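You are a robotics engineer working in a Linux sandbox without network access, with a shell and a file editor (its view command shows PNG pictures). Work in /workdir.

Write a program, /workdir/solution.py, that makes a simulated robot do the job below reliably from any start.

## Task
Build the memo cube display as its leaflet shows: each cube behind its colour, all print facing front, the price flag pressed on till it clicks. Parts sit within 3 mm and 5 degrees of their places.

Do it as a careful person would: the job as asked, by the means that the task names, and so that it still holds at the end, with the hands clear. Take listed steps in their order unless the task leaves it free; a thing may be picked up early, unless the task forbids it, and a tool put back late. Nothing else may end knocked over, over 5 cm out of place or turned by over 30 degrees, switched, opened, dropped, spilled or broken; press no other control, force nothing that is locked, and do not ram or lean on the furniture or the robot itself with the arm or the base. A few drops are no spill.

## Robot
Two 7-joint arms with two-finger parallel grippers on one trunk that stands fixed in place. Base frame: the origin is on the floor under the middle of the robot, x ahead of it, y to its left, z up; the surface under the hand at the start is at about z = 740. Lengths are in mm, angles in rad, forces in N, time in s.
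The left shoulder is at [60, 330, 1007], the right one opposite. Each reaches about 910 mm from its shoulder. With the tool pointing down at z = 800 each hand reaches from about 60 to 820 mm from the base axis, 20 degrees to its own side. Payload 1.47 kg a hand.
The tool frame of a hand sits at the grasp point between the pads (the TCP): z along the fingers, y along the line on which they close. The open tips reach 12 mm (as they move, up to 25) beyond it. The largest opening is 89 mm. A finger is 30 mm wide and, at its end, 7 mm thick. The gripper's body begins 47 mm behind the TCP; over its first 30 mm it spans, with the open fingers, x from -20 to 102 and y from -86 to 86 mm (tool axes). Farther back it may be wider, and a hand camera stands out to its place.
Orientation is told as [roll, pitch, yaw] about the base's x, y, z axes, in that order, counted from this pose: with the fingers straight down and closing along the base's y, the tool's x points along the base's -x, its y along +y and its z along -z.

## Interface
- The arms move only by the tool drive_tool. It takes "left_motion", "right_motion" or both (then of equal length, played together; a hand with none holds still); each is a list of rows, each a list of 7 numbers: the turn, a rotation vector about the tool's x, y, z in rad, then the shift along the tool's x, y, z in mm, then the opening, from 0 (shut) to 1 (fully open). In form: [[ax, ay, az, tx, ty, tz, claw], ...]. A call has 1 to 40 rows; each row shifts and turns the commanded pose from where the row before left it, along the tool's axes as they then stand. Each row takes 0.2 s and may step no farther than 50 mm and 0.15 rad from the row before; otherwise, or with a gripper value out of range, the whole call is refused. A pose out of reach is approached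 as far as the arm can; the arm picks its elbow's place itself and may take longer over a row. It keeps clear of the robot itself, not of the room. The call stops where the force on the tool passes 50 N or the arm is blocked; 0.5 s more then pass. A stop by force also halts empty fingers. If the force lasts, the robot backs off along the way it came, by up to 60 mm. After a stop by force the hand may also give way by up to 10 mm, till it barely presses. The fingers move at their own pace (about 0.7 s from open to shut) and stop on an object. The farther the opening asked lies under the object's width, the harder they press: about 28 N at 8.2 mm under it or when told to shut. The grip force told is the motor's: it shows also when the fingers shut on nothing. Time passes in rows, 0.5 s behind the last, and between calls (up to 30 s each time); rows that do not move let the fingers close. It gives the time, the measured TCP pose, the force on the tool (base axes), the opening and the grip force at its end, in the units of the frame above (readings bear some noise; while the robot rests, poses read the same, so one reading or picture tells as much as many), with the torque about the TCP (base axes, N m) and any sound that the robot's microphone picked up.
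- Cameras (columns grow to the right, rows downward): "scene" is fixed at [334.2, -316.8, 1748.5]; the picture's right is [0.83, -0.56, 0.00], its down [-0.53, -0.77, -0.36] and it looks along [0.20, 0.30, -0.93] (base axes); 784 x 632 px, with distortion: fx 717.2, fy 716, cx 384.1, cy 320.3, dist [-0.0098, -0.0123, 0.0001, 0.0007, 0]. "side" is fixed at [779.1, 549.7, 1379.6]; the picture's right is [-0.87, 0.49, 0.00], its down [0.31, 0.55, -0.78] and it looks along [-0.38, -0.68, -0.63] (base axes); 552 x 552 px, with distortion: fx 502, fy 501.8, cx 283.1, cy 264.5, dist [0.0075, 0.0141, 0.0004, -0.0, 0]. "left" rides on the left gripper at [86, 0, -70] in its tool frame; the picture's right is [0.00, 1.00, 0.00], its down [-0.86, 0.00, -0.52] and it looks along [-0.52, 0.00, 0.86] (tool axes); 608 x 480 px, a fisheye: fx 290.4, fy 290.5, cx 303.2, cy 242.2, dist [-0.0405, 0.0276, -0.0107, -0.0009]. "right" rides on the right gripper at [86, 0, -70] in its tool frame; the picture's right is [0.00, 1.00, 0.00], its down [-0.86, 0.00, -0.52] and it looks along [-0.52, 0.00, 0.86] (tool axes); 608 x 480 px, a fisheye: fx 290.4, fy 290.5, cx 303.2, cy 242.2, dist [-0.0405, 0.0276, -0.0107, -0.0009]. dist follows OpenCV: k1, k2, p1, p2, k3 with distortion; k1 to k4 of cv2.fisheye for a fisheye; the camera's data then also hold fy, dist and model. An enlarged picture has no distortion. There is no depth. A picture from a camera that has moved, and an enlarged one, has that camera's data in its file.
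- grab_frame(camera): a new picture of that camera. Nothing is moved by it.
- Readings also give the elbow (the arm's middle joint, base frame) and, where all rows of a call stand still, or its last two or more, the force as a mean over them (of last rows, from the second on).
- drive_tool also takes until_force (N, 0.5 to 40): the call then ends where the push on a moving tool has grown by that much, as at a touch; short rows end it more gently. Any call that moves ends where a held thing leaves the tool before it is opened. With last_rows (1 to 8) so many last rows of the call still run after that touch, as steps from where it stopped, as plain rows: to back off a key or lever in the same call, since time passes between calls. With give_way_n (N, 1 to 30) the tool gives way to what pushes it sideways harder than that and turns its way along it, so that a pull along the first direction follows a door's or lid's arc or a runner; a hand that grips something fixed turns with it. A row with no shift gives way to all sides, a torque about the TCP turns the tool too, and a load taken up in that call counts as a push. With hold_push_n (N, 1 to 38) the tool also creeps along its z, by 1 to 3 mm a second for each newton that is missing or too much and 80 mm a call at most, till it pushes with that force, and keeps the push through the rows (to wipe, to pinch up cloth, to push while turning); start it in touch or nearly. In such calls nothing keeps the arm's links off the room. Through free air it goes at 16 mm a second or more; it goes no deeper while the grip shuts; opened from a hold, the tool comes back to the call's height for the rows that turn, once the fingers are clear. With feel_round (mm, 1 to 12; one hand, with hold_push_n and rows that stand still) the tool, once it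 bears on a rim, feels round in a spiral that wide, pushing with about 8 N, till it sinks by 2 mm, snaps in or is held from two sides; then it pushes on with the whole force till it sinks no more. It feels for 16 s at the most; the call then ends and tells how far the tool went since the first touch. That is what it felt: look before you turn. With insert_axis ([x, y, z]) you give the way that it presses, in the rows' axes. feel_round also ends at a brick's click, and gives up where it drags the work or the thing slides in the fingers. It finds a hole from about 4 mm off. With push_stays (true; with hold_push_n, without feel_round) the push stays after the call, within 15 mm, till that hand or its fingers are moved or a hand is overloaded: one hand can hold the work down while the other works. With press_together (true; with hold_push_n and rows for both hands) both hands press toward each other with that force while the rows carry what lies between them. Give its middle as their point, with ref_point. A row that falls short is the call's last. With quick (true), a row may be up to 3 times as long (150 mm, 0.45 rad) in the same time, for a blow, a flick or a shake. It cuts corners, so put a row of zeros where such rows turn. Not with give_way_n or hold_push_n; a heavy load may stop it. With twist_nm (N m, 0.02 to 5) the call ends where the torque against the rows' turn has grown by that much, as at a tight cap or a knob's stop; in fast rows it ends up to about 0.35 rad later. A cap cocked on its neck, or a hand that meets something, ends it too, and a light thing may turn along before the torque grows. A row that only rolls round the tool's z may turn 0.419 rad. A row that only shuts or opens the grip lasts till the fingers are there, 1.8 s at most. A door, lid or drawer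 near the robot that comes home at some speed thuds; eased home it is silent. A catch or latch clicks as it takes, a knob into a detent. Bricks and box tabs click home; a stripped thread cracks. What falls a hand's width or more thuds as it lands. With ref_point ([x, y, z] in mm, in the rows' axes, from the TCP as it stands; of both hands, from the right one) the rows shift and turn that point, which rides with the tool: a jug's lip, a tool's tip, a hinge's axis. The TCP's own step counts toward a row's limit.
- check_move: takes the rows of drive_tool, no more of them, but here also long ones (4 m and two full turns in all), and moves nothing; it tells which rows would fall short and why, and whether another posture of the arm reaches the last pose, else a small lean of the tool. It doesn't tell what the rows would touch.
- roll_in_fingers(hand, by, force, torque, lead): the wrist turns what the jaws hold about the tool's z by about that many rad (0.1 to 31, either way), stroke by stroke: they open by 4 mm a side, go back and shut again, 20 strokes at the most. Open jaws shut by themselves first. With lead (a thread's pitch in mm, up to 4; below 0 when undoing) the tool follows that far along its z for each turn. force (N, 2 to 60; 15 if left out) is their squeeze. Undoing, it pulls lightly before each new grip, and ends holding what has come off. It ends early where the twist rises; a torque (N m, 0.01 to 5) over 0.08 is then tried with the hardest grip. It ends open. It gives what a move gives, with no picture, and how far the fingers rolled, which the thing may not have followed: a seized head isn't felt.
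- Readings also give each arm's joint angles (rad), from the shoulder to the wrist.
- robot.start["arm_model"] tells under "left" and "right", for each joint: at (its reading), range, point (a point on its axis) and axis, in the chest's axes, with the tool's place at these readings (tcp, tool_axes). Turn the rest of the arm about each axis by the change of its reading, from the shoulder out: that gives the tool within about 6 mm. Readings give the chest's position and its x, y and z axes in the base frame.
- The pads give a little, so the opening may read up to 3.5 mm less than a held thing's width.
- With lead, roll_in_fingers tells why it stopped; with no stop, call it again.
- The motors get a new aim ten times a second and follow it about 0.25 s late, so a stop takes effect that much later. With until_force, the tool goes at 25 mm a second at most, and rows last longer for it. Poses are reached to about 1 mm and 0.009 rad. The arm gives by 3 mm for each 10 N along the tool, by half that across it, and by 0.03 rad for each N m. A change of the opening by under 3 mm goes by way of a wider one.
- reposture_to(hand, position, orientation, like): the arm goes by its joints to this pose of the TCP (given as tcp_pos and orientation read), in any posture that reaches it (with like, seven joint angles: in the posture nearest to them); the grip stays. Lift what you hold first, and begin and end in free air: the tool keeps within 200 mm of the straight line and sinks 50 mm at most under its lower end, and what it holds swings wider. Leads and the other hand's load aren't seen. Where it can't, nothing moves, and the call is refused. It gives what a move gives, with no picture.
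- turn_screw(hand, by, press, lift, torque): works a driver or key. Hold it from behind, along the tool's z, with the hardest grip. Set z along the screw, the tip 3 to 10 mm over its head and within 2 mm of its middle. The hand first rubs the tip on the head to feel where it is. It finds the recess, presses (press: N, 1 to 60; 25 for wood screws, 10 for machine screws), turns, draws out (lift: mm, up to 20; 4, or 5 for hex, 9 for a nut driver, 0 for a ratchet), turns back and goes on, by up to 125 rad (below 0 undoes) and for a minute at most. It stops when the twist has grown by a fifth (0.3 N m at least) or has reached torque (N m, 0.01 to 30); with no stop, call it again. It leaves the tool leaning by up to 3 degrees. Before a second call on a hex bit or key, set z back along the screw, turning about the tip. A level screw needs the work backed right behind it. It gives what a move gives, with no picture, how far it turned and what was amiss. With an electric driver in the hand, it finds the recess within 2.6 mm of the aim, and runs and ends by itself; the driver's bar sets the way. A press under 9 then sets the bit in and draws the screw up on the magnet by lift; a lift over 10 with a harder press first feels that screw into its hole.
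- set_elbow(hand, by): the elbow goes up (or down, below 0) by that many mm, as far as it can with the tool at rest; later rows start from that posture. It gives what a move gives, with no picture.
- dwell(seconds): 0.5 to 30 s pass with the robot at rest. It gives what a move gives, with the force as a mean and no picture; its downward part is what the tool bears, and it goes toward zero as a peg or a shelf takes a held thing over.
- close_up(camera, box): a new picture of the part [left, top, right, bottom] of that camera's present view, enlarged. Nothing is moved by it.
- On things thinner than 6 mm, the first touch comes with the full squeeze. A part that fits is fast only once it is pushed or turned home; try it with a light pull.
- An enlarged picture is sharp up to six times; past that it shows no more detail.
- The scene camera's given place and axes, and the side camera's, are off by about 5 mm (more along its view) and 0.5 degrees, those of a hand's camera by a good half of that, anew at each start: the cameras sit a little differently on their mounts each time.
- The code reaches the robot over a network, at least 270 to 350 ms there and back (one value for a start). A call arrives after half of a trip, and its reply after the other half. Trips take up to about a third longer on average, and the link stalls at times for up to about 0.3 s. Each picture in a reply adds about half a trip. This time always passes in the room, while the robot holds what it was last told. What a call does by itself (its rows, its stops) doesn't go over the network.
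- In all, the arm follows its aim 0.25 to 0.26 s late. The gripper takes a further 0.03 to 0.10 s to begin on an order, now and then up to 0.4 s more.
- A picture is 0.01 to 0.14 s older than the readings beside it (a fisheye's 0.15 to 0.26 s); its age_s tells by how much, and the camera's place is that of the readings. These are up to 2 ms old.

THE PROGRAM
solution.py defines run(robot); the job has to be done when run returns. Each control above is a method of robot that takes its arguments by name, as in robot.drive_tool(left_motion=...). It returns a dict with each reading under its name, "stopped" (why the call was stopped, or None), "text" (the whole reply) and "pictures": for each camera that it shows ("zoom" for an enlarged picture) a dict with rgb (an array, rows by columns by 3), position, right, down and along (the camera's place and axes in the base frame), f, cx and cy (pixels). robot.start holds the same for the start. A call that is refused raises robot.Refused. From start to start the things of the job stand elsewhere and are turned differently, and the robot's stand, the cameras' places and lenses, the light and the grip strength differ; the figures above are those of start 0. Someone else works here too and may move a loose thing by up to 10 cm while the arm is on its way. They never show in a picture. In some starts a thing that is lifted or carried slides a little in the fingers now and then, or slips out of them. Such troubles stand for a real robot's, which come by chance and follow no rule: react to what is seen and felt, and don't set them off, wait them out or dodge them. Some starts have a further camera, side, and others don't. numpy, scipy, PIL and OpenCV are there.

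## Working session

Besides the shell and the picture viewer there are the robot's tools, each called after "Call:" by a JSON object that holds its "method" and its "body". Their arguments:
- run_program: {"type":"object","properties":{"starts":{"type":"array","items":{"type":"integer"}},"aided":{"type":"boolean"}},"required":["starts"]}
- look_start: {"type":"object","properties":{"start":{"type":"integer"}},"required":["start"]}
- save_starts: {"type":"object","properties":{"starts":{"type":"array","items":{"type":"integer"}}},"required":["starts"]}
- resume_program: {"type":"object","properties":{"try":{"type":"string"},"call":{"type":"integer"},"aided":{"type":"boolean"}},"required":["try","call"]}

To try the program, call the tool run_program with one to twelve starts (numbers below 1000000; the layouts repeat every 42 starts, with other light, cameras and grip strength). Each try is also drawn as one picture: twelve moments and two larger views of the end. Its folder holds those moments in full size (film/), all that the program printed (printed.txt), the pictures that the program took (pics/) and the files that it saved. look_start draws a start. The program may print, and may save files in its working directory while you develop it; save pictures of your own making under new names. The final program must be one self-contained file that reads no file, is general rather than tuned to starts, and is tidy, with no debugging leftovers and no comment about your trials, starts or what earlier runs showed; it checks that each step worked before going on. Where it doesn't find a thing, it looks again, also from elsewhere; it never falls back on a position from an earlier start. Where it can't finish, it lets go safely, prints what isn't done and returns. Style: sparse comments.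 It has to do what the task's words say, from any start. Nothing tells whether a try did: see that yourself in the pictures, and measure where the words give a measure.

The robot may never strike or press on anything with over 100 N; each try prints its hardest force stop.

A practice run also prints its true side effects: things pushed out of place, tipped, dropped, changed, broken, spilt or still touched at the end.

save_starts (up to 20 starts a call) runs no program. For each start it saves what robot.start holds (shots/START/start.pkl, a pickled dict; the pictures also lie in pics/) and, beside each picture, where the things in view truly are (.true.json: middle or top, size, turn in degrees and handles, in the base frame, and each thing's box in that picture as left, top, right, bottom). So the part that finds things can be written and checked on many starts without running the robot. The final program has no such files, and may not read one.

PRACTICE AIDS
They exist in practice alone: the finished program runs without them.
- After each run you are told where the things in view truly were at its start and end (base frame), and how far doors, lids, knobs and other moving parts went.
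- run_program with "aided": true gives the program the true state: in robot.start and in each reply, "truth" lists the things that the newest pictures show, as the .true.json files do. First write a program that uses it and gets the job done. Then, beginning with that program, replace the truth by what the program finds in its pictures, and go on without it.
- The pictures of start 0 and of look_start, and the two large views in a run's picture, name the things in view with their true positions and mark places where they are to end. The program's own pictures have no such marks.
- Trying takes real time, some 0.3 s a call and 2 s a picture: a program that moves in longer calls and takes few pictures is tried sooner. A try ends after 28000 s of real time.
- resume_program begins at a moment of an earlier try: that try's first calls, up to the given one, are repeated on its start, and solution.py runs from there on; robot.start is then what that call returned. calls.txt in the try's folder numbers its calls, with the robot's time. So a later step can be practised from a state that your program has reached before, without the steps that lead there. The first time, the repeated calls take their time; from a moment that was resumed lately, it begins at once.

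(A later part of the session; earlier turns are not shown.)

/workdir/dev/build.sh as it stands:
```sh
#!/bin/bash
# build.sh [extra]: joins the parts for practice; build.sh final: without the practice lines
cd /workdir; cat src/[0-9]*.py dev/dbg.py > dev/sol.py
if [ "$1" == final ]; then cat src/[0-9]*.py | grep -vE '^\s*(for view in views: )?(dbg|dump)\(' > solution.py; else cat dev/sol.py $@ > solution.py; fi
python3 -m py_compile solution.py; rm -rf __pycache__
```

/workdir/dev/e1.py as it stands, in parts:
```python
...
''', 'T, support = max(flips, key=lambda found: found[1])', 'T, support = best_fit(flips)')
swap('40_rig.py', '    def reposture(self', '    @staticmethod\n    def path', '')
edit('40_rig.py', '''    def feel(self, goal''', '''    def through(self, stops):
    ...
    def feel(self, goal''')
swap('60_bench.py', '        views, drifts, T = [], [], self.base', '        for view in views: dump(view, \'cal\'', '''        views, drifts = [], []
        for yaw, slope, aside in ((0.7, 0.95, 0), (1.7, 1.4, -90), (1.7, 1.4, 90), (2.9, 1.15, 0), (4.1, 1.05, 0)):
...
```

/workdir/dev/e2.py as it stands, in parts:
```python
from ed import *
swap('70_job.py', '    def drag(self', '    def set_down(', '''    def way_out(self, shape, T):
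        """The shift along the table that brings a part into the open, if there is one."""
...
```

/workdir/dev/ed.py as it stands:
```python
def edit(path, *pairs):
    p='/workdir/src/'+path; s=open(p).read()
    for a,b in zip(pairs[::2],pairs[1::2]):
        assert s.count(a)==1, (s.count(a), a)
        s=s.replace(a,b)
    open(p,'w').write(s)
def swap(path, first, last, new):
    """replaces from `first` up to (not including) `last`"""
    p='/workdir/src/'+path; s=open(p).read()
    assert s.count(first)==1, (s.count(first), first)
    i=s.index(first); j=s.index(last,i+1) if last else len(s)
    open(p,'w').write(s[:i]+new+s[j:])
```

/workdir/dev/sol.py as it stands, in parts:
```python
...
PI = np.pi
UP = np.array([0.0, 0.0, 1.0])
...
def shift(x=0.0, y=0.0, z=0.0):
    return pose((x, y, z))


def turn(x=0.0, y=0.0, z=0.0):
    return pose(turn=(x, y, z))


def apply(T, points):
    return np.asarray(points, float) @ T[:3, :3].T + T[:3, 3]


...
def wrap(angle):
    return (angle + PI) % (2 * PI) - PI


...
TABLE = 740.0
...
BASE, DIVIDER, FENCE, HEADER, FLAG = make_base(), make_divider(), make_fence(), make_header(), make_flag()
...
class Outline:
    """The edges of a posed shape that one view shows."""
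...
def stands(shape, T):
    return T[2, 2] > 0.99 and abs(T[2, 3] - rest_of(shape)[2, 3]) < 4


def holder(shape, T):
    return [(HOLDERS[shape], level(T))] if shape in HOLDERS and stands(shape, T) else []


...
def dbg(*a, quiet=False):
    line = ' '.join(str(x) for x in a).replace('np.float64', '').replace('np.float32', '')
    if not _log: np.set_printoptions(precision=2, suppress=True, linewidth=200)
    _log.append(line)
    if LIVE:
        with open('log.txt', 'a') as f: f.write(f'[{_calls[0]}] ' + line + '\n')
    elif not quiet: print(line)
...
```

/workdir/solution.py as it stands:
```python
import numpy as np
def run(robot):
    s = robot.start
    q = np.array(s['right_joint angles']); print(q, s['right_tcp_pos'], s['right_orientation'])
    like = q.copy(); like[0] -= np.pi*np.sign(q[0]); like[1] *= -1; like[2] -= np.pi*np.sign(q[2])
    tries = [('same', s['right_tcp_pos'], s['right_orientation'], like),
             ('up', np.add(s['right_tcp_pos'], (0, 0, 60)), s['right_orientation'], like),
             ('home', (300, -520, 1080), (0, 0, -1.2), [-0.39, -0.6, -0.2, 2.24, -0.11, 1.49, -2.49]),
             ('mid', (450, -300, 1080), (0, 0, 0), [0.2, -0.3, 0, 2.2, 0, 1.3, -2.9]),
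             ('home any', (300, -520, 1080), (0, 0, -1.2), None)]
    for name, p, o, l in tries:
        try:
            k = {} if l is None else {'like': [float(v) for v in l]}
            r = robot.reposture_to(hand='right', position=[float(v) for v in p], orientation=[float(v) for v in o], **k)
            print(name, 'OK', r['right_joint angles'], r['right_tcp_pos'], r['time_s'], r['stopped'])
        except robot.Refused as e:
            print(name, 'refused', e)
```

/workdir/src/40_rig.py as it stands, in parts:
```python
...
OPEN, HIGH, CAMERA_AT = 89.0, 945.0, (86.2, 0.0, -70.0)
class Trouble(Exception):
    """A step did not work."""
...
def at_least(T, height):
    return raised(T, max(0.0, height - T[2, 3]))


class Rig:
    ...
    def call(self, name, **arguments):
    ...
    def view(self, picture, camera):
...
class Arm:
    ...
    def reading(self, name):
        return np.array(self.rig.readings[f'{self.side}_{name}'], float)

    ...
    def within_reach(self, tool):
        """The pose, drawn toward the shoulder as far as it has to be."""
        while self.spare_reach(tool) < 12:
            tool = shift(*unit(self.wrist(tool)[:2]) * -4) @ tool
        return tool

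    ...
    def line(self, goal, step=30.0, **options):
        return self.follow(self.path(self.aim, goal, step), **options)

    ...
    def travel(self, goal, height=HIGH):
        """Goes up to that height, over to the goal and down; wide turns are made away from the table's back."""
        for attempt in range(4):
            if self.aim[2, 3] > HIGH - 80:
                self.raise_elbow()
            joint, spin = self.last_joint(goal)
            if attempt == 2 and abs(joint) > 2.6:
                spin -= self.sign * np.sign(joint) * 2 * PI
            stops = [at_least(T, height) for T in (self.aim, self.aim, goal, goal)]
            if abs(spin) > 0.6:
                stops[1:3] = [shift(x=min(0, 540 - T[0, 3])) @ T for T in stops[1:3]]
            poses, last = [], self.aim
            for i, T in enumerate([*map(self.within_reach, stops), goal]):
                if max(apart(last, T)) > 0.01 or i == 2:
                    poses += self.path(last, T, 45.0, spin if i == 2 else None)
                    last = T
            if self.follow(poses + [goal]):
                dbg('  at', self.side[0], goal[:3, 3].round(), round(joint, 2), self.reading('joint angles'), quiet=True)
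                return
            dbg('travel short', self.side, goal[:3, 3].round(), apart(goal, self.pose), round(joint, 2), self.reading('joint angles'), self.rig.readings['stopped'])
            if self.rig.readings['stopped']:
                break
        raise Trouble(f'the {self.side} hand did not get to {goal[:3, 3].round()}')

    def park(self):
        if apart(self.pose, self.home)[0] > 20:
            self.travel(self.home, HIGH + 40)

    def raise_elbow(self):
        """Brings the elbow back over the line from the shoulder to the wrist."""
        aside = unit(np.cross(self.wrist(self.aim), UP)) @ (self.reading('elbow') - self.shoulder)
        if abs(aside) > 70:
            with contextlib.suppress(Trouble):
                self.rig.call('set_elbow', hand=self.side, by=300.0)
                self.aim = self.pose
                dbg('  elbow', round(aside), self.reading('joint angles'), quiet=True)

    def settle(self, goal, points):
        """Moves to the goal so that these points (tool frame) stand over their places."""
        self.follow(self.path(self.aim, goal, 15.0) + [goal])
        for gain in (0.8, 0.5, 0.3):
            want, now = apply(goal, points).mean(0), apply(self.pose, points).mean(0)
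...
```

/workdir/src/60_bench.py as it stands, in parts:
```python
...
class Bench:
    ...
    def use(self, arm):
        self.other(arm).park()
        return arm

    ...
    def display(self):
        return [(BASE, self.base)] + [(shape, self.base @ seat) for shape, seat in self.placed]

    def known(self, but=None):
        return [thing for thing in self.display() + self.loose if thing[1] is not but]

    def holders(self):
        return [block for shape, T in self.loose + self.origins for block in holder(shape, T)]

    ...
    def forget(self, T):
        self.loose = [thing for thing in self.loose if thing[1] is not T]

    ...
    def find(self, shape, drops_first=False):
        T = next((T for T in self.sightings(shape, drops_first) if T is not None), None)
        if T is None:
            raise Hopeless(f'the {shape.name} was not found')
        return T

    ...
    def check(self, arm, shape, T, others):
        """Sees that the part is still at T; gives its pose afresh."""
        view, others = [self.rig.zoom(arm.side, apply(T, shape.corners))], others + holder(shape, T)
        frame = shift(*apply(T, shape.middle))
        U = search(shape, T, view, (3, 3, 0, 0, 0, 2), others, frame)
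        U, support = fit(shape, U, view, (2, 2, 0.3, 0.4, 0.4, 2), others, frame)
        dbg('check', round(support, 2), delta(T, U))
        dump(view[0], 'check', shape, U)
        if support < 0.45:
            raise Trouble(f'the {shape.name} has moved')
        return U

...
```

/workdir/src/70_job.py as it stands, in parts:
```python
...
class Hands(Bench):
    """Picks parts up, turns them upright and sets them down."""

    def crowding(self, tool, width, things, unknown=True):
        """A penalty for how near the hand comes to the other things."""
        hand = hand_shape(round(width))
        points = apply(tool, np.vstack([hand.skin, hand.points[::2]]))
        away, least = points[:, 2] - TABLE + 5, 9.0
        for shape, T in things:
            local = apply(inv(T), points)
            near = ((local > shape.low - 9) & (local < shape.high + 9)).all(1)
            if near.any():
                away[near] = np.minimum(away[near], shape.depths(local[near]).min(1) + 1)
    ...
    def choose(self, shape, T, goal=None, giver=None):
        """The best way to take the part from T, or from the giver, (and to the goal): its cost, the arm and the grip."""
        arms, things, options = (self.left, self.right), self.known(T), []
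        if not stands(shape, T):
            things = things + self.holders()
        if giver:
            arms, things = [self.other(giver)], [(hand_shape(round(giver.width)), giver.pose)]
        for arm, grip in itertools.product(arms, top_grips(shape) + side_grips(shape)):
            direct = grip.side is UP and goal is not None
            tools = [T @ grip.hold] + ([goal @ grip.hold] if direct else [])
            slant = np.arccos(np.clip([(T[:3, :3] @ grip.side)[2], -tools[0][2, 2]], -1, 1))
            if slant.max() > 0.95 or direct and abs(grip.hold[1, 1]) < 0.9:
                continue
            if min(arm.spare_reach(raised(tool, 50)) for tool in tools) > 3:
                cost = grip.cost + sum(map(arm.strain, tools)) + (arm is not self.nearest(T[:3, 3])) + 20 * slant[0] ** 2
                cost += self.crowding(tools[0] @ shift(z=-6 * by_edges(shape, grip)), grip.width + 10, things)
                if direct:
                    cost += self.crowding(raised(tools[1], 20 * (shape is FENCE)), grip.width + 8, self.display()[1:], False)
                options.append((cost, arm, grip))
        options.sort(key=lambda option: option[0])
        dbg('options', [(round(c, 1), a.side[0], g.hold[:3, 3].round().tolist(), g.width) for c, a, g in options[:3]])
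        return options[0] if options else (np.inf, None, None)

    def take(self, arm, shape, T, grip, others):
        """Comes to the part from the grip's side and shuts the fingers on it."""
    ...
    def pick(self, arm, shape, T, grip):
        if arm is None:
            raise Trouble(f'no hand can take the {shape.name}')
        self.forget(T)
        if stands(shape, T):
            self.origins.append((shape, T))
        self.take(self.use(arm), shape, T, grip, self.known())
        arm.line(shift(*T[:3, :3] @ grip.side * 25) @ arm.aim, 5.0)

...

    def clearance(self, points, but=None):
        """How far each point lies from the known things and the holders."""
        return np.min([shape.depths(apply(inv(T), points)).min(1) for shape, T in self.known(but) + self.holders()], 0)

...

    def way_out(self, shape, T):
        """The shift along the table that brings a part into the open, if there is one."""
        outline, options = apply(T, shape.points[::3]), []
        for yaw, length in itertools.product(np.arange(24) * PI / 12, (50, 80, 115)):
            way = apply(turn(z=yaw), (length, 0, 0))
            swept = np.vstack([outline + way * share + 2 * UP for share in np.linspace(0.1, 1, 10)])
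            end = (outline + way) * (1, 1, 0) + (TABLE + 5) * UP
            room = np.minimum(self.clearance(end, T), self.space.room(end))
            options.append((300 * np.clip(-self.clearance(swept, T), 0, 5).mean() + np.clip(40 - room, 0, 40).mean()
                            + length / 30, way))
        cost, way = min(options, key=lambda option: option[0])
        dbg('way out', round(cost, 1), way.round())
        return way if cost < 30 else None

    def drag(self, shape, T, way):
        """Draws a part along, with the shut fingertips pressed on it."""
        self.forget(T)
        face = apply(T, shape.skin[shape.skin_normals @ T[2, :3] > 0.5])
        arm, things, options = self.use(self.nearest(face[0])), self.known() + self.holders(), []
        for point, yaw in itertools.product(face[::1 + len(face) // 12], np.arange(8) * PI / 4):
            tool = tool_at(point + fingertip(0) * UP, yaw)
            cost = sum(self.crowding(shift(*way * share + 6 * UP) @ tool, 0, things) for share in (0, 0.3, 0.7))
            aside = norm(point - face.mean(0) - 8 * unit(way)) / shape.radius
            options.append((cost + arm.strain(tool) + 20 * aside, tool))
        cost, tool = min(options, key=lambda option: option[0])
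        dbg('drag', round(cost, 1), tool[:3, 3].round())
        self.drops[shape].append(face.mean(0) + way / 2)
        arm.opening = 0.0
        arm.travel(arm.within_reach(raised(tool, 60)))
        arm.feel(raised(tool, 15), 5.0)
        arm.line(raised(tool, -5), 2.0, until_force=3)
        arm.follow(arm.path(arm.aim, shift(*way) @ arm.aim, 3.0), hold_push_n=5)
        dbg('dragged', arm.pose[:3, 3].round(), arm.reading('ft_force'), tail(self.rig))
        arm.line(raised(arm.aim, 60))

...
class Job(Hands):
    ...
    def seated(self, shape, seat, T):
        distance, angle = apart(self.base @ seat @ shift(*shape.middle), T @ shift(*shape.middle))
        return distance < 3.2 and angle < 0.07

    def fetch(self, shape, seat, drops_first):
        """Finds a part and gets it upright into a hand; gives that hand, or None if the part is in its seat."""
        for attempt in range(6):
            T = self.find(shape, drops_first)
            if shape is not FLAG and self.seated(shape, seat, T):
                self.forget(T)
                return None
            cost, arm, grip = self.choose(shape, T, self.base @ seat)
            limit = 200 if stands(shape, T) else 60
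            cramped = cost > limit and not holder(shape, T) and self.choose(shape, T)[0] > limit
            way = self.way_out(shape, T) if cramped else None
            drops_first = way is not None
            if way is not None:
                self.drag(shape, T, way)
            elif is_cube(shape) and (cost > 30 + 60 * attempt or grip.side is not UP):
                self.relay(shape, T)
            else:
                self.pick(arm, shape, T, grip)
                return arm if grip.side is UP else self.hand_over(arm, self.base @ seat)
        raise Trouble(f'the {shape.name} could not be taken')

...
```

View /workdir/out/a.png

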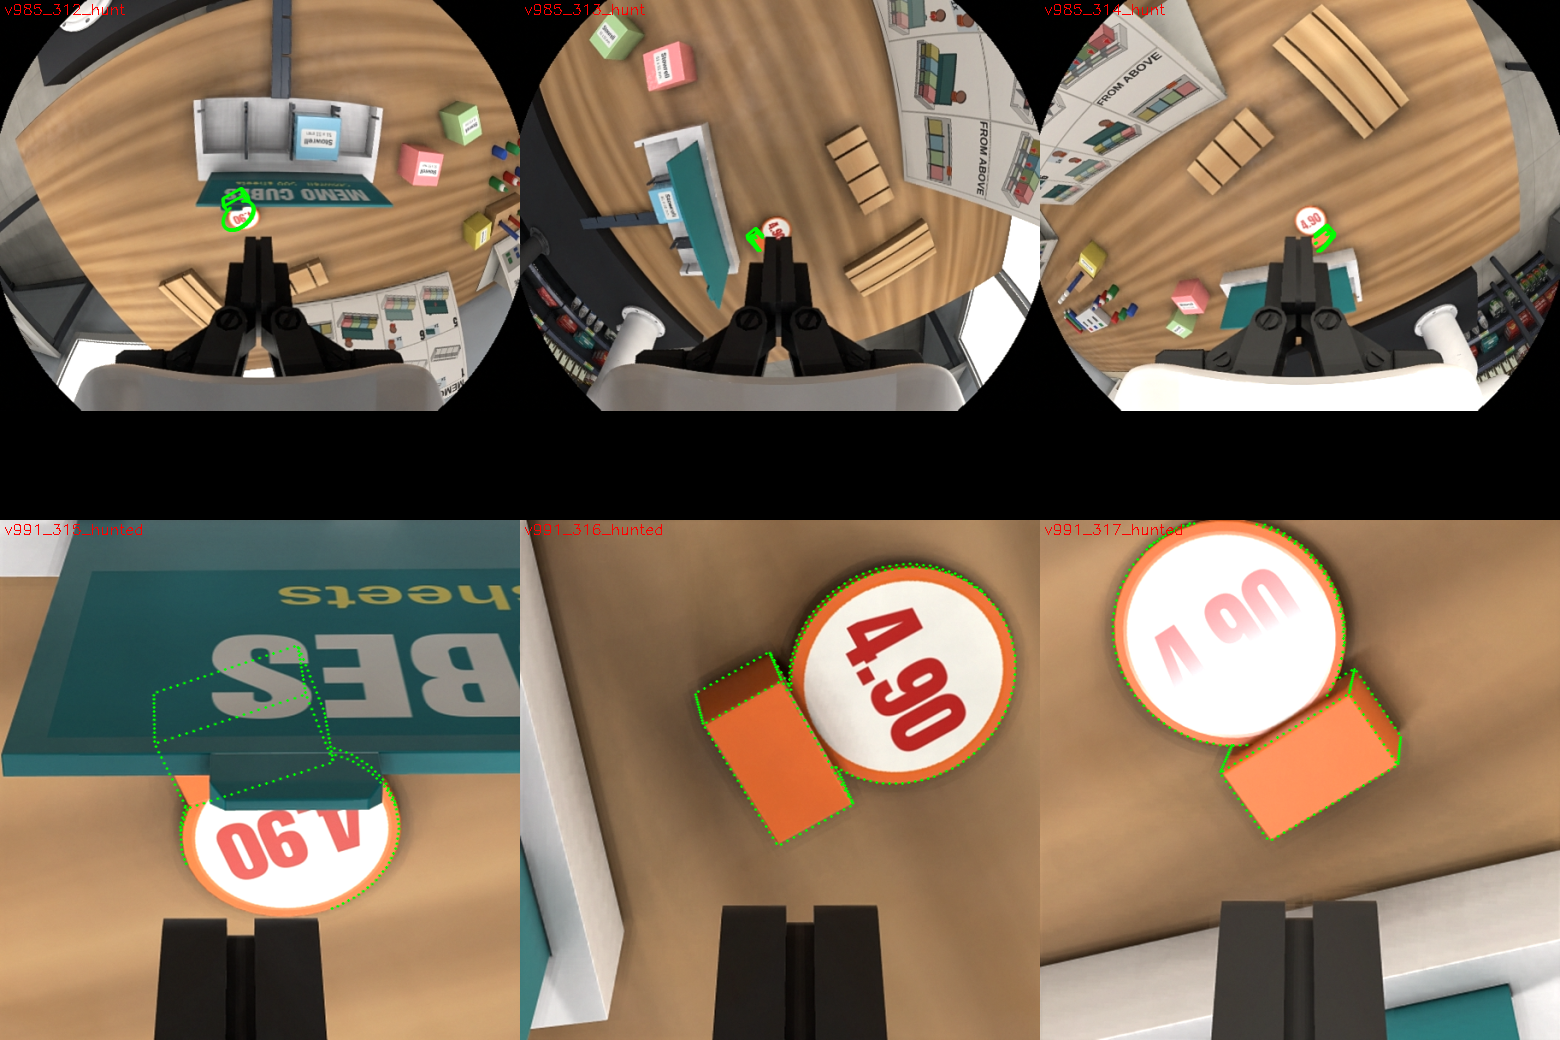

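```bash
cd /workdir && rm -rf src_old6 && cp -r src src_old6 && cat dev/ed.py && cd dev && cat > e7.py <<'E'
from ed import *
edit('40_rig.py',
'''            if self.rig.readings['stopped']:
                break
''', '''            if self.rig.readings['stopped']:
                break
            self.unwind()
''',
'''            self.travel(self.home, HIGH + 40)
''', '''            self.travel(self.home, HIGH + 40)
            self.unwind()

    def unwind(self):
        """Swings the shoulder round to its other posture if that is farther from the joints' limits."""
        if np.abs(self.reading('joint angles')[[0, 2]]).sum() > PI + 0.5:
            self.line(self.within_reach(at_least(self.aim, HIGH + 120)))
            joints = self.reading('joint angles')
            joints[:3] = wrap(joints[0] + PI), -joints[1], wrap(joints[2] + PI)
            with contextlib.suppress(Refusal):
                self.rig.call('reposture_to', hand=self.side, position=self.reading('tcp_pos').tolist(),
                              orientation=self.reading('orientation').tolist(), like=joints.tolist())
                self.aim = self.pose
                dbg('  unwound', self.side, self.reading('joint angles'), quiet=True)
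'''.replace('Refusal', 'Trouble'))
edit('60_bench.py',
'''    def known(self, but=None):
        return [thing for thing in self.display() + self.loose if thing[1] is not but]
''', '''    def known(self):
        return self.display() + self.loose
''',
'''        frame = shift(*apply(T, shape.middle))
        U = search''', '''        if Outline(view[0], shape, T, others).count < 20:
            return T
        frame = shift(*apply(T, shape.middle))
        U = search''',
'''Sees that the part is still at T; gives''', '''Sees that the part, unless it is hidden, is still at T; gives''')
edit('70_job.py',
'''(self.left, self.right), self.known(T), []''', '''(self.left, self.right), self.known(), []''',
'''            raise Trouble(f'no hand can take the {shape.name}')
        self.forget(T)
''', '''            raise Trouble(f'no hand can take the {shape.name}')
''',
'''    def clearance(self, points, but=None):''', '''    def clearance(self, points):''',
'''in self.known(but) + self.holders()], 0)''', '''in self.known() + self.holders()], 0)''',
'''        self.forget(T)
        face = apply''', '''        face = apply''')
swap('70_job.py', '    def way_out(', "        return way if cost < 30 else None", '''    def way_out(self, shape, T):
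        """The shift along the table that brings a part to where it can be taken, if there is one."""
        outline, options = apply(T, shape.points[::3]), [(np.inf, None)]
        for yaw, length in itertools.product(np.arange(16) * PI / 8, (50, 85, 120)):
            way = apply(turn(z=yaw), (length, 0, 0))
            swept = np.vstack([outline + way * share + 2 * UP for share in np.linspace(0.1, 1, 10)])
            end = (outline + way) * (1, 1, 0) + (TABLE + 5) * UP
            room = np.minimum(self.clearance(end), self.space.room(end))
            cost = 300 * np.clip(-self.clearance(swept), 0, 5).mean() + np.clip(40 - room, 0, 40).mean() + length / 30
            if cost < 30:
                options.append((cost + min(self.choose(shape, shift(*way) @ T)[0], 300) / 10, way))
        dbg('way out', min(options, key=lambda option: option[0]))
        return min(options, key=lambda option: option[0])[1]
''')
edit('70_job.py',
'''            T = self.find(shape, drops_first)
            if shape is not FLAG and self.seated(shape, seat, T):
                self.forget(T)
                return None
''', '''            T = self.find(shape, drops_first)
            self.forget(T)
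            if shape is not FLAG and self.seated(shape, seat, T):
                return None
''',
'''            cramped = cost > limit and not holder(shape, T) and self.choose(shape, T)[0] > limit
            way = self.way_out(shape, T) if cramped else None
''', '''            cramped = cost > limit and self.choose(shape, T)[0] > limit or self.misses > 1 and not stands(shape, T)
            way = self.way_out(shape, T) if cramped and not holder(shape, T) else None
''',
'''        self.take(self.use(arm), shape, T, grip, self.known())
''', '''        self.misses += 1
        self.take(self.use(arm), shape, T, grip, self.known())
        self.misses = 0
''',
'''    """Picks parts up, turns them upright and sets them down."""
''', '''    """Picks parts up, turns them upright and sets them down."""

    misses = 0
''',
'''        self.drops[shape].append(face.mean(0) + way / 2)
        arm.opening = 0.0
''', '''        self.drops[shape].append(face.mean(0) + way / 2)
        arm.opening, self.misses = 0.0, 0
''')
E
python3 e7.py && cd .. && sed -i 's/(for view in views: )?/(for view in (views|wides): )?/' dev/build.sh && dev/build.sh && grep -n "known(" src/*.py | grep -v "known()" ; grep -n "def way_out" -A18 src/70_job.py
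```

```text
def edit(path, *pairs):
    p='/workdir/src/'+path; s=open(p).read()
    for a,b in zip(pairs[::2],pairs[1::2]):
        assert s.count(a)==1, (s.count(a), a)
        s=s.replace(a,b)
    open(p,'w').write(s)
def swap(path, first, last, new):
    """replaces from `first` up to (not including) `last`"""
    p='/workdir/src/'+path; s=open(p).read()
    assert s.count(first)==1, (s.count(first), first)
    i=s.index(first); j=s.index(last,i+1) if last else len(s)
    open(p,'w').write(s[:i]+new+s[j:])
src/60_bench.py:31:    def known(self):
143:    def way_out(self, shape, T):
144-        """The shift along the table that brings a part to where it can be taken, if there is one."""
145-        outline, options = apply(T, shape.points[::3]), [(np.inf, None)]
146-        for yaw, length in itertools.product(np.arange(16) * PI / 8, (50, 85, 120)):
147-            way = apply(turn(z=yaw), (length, 0, 0))
148-            swept = np.vstack([outline + way * share + 2 * UP for share in np.linspace(0.1, 1, 10)])
149-            end = (outline + way) * (1, 1, 0) + (TABLE + 5) * UP
150-            room = np.minimum(self.clearance(end), self.space.room(end))
151-            cost = 300 * np.clip(-self.clearance(swept), 0, 5).mean() + np.clip(40 - room, 0, 40).mean() + length / 30
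152-            if cost < 30:
153-                options.append((cost + min(self.choose(shape, shift(*way) @ T)[0], 300) / 10, way))
154-        dbg('way out', min(options, key=lambda option: option[0]))
155-        return min(options, key=lambda option: option[0])[1]
156-        return way if cost < 30 else None
157-
158-    def drag(self, shape, T, way):
159-        """Draws a part along, with the shut fingertips pressed on it."""
160-        face = apply(T, shape.skin[shape.skin_normals @ T[2, :3] > 0.5])
161-        arm, things, options = self.use(self.nearest(face[0])), self.known() + self.holders(), []
```

```bash
cd /workdir && sed -i '/^        return way if cost < 30 else None$/d' src/70_job.py && dev/build.sh && tail -5 solution.py
```

```text
        print('calls', _calls[0], 'cpu', round(time.process_time()), {k: (n, round(t)) for k, (n, t) in _spent.items()})
def tail(rig):
    return ' | '.join(l[:200] for l in rig.readings['text'].split('\n') if not l.startswith(('left', 'right', 'chest', 'time_s', 'truth')))
def sound(rig):
    return ' | '.join(l[:200] for l in rig.readings['text'].split('\n') if l.startswith('heard'))
```

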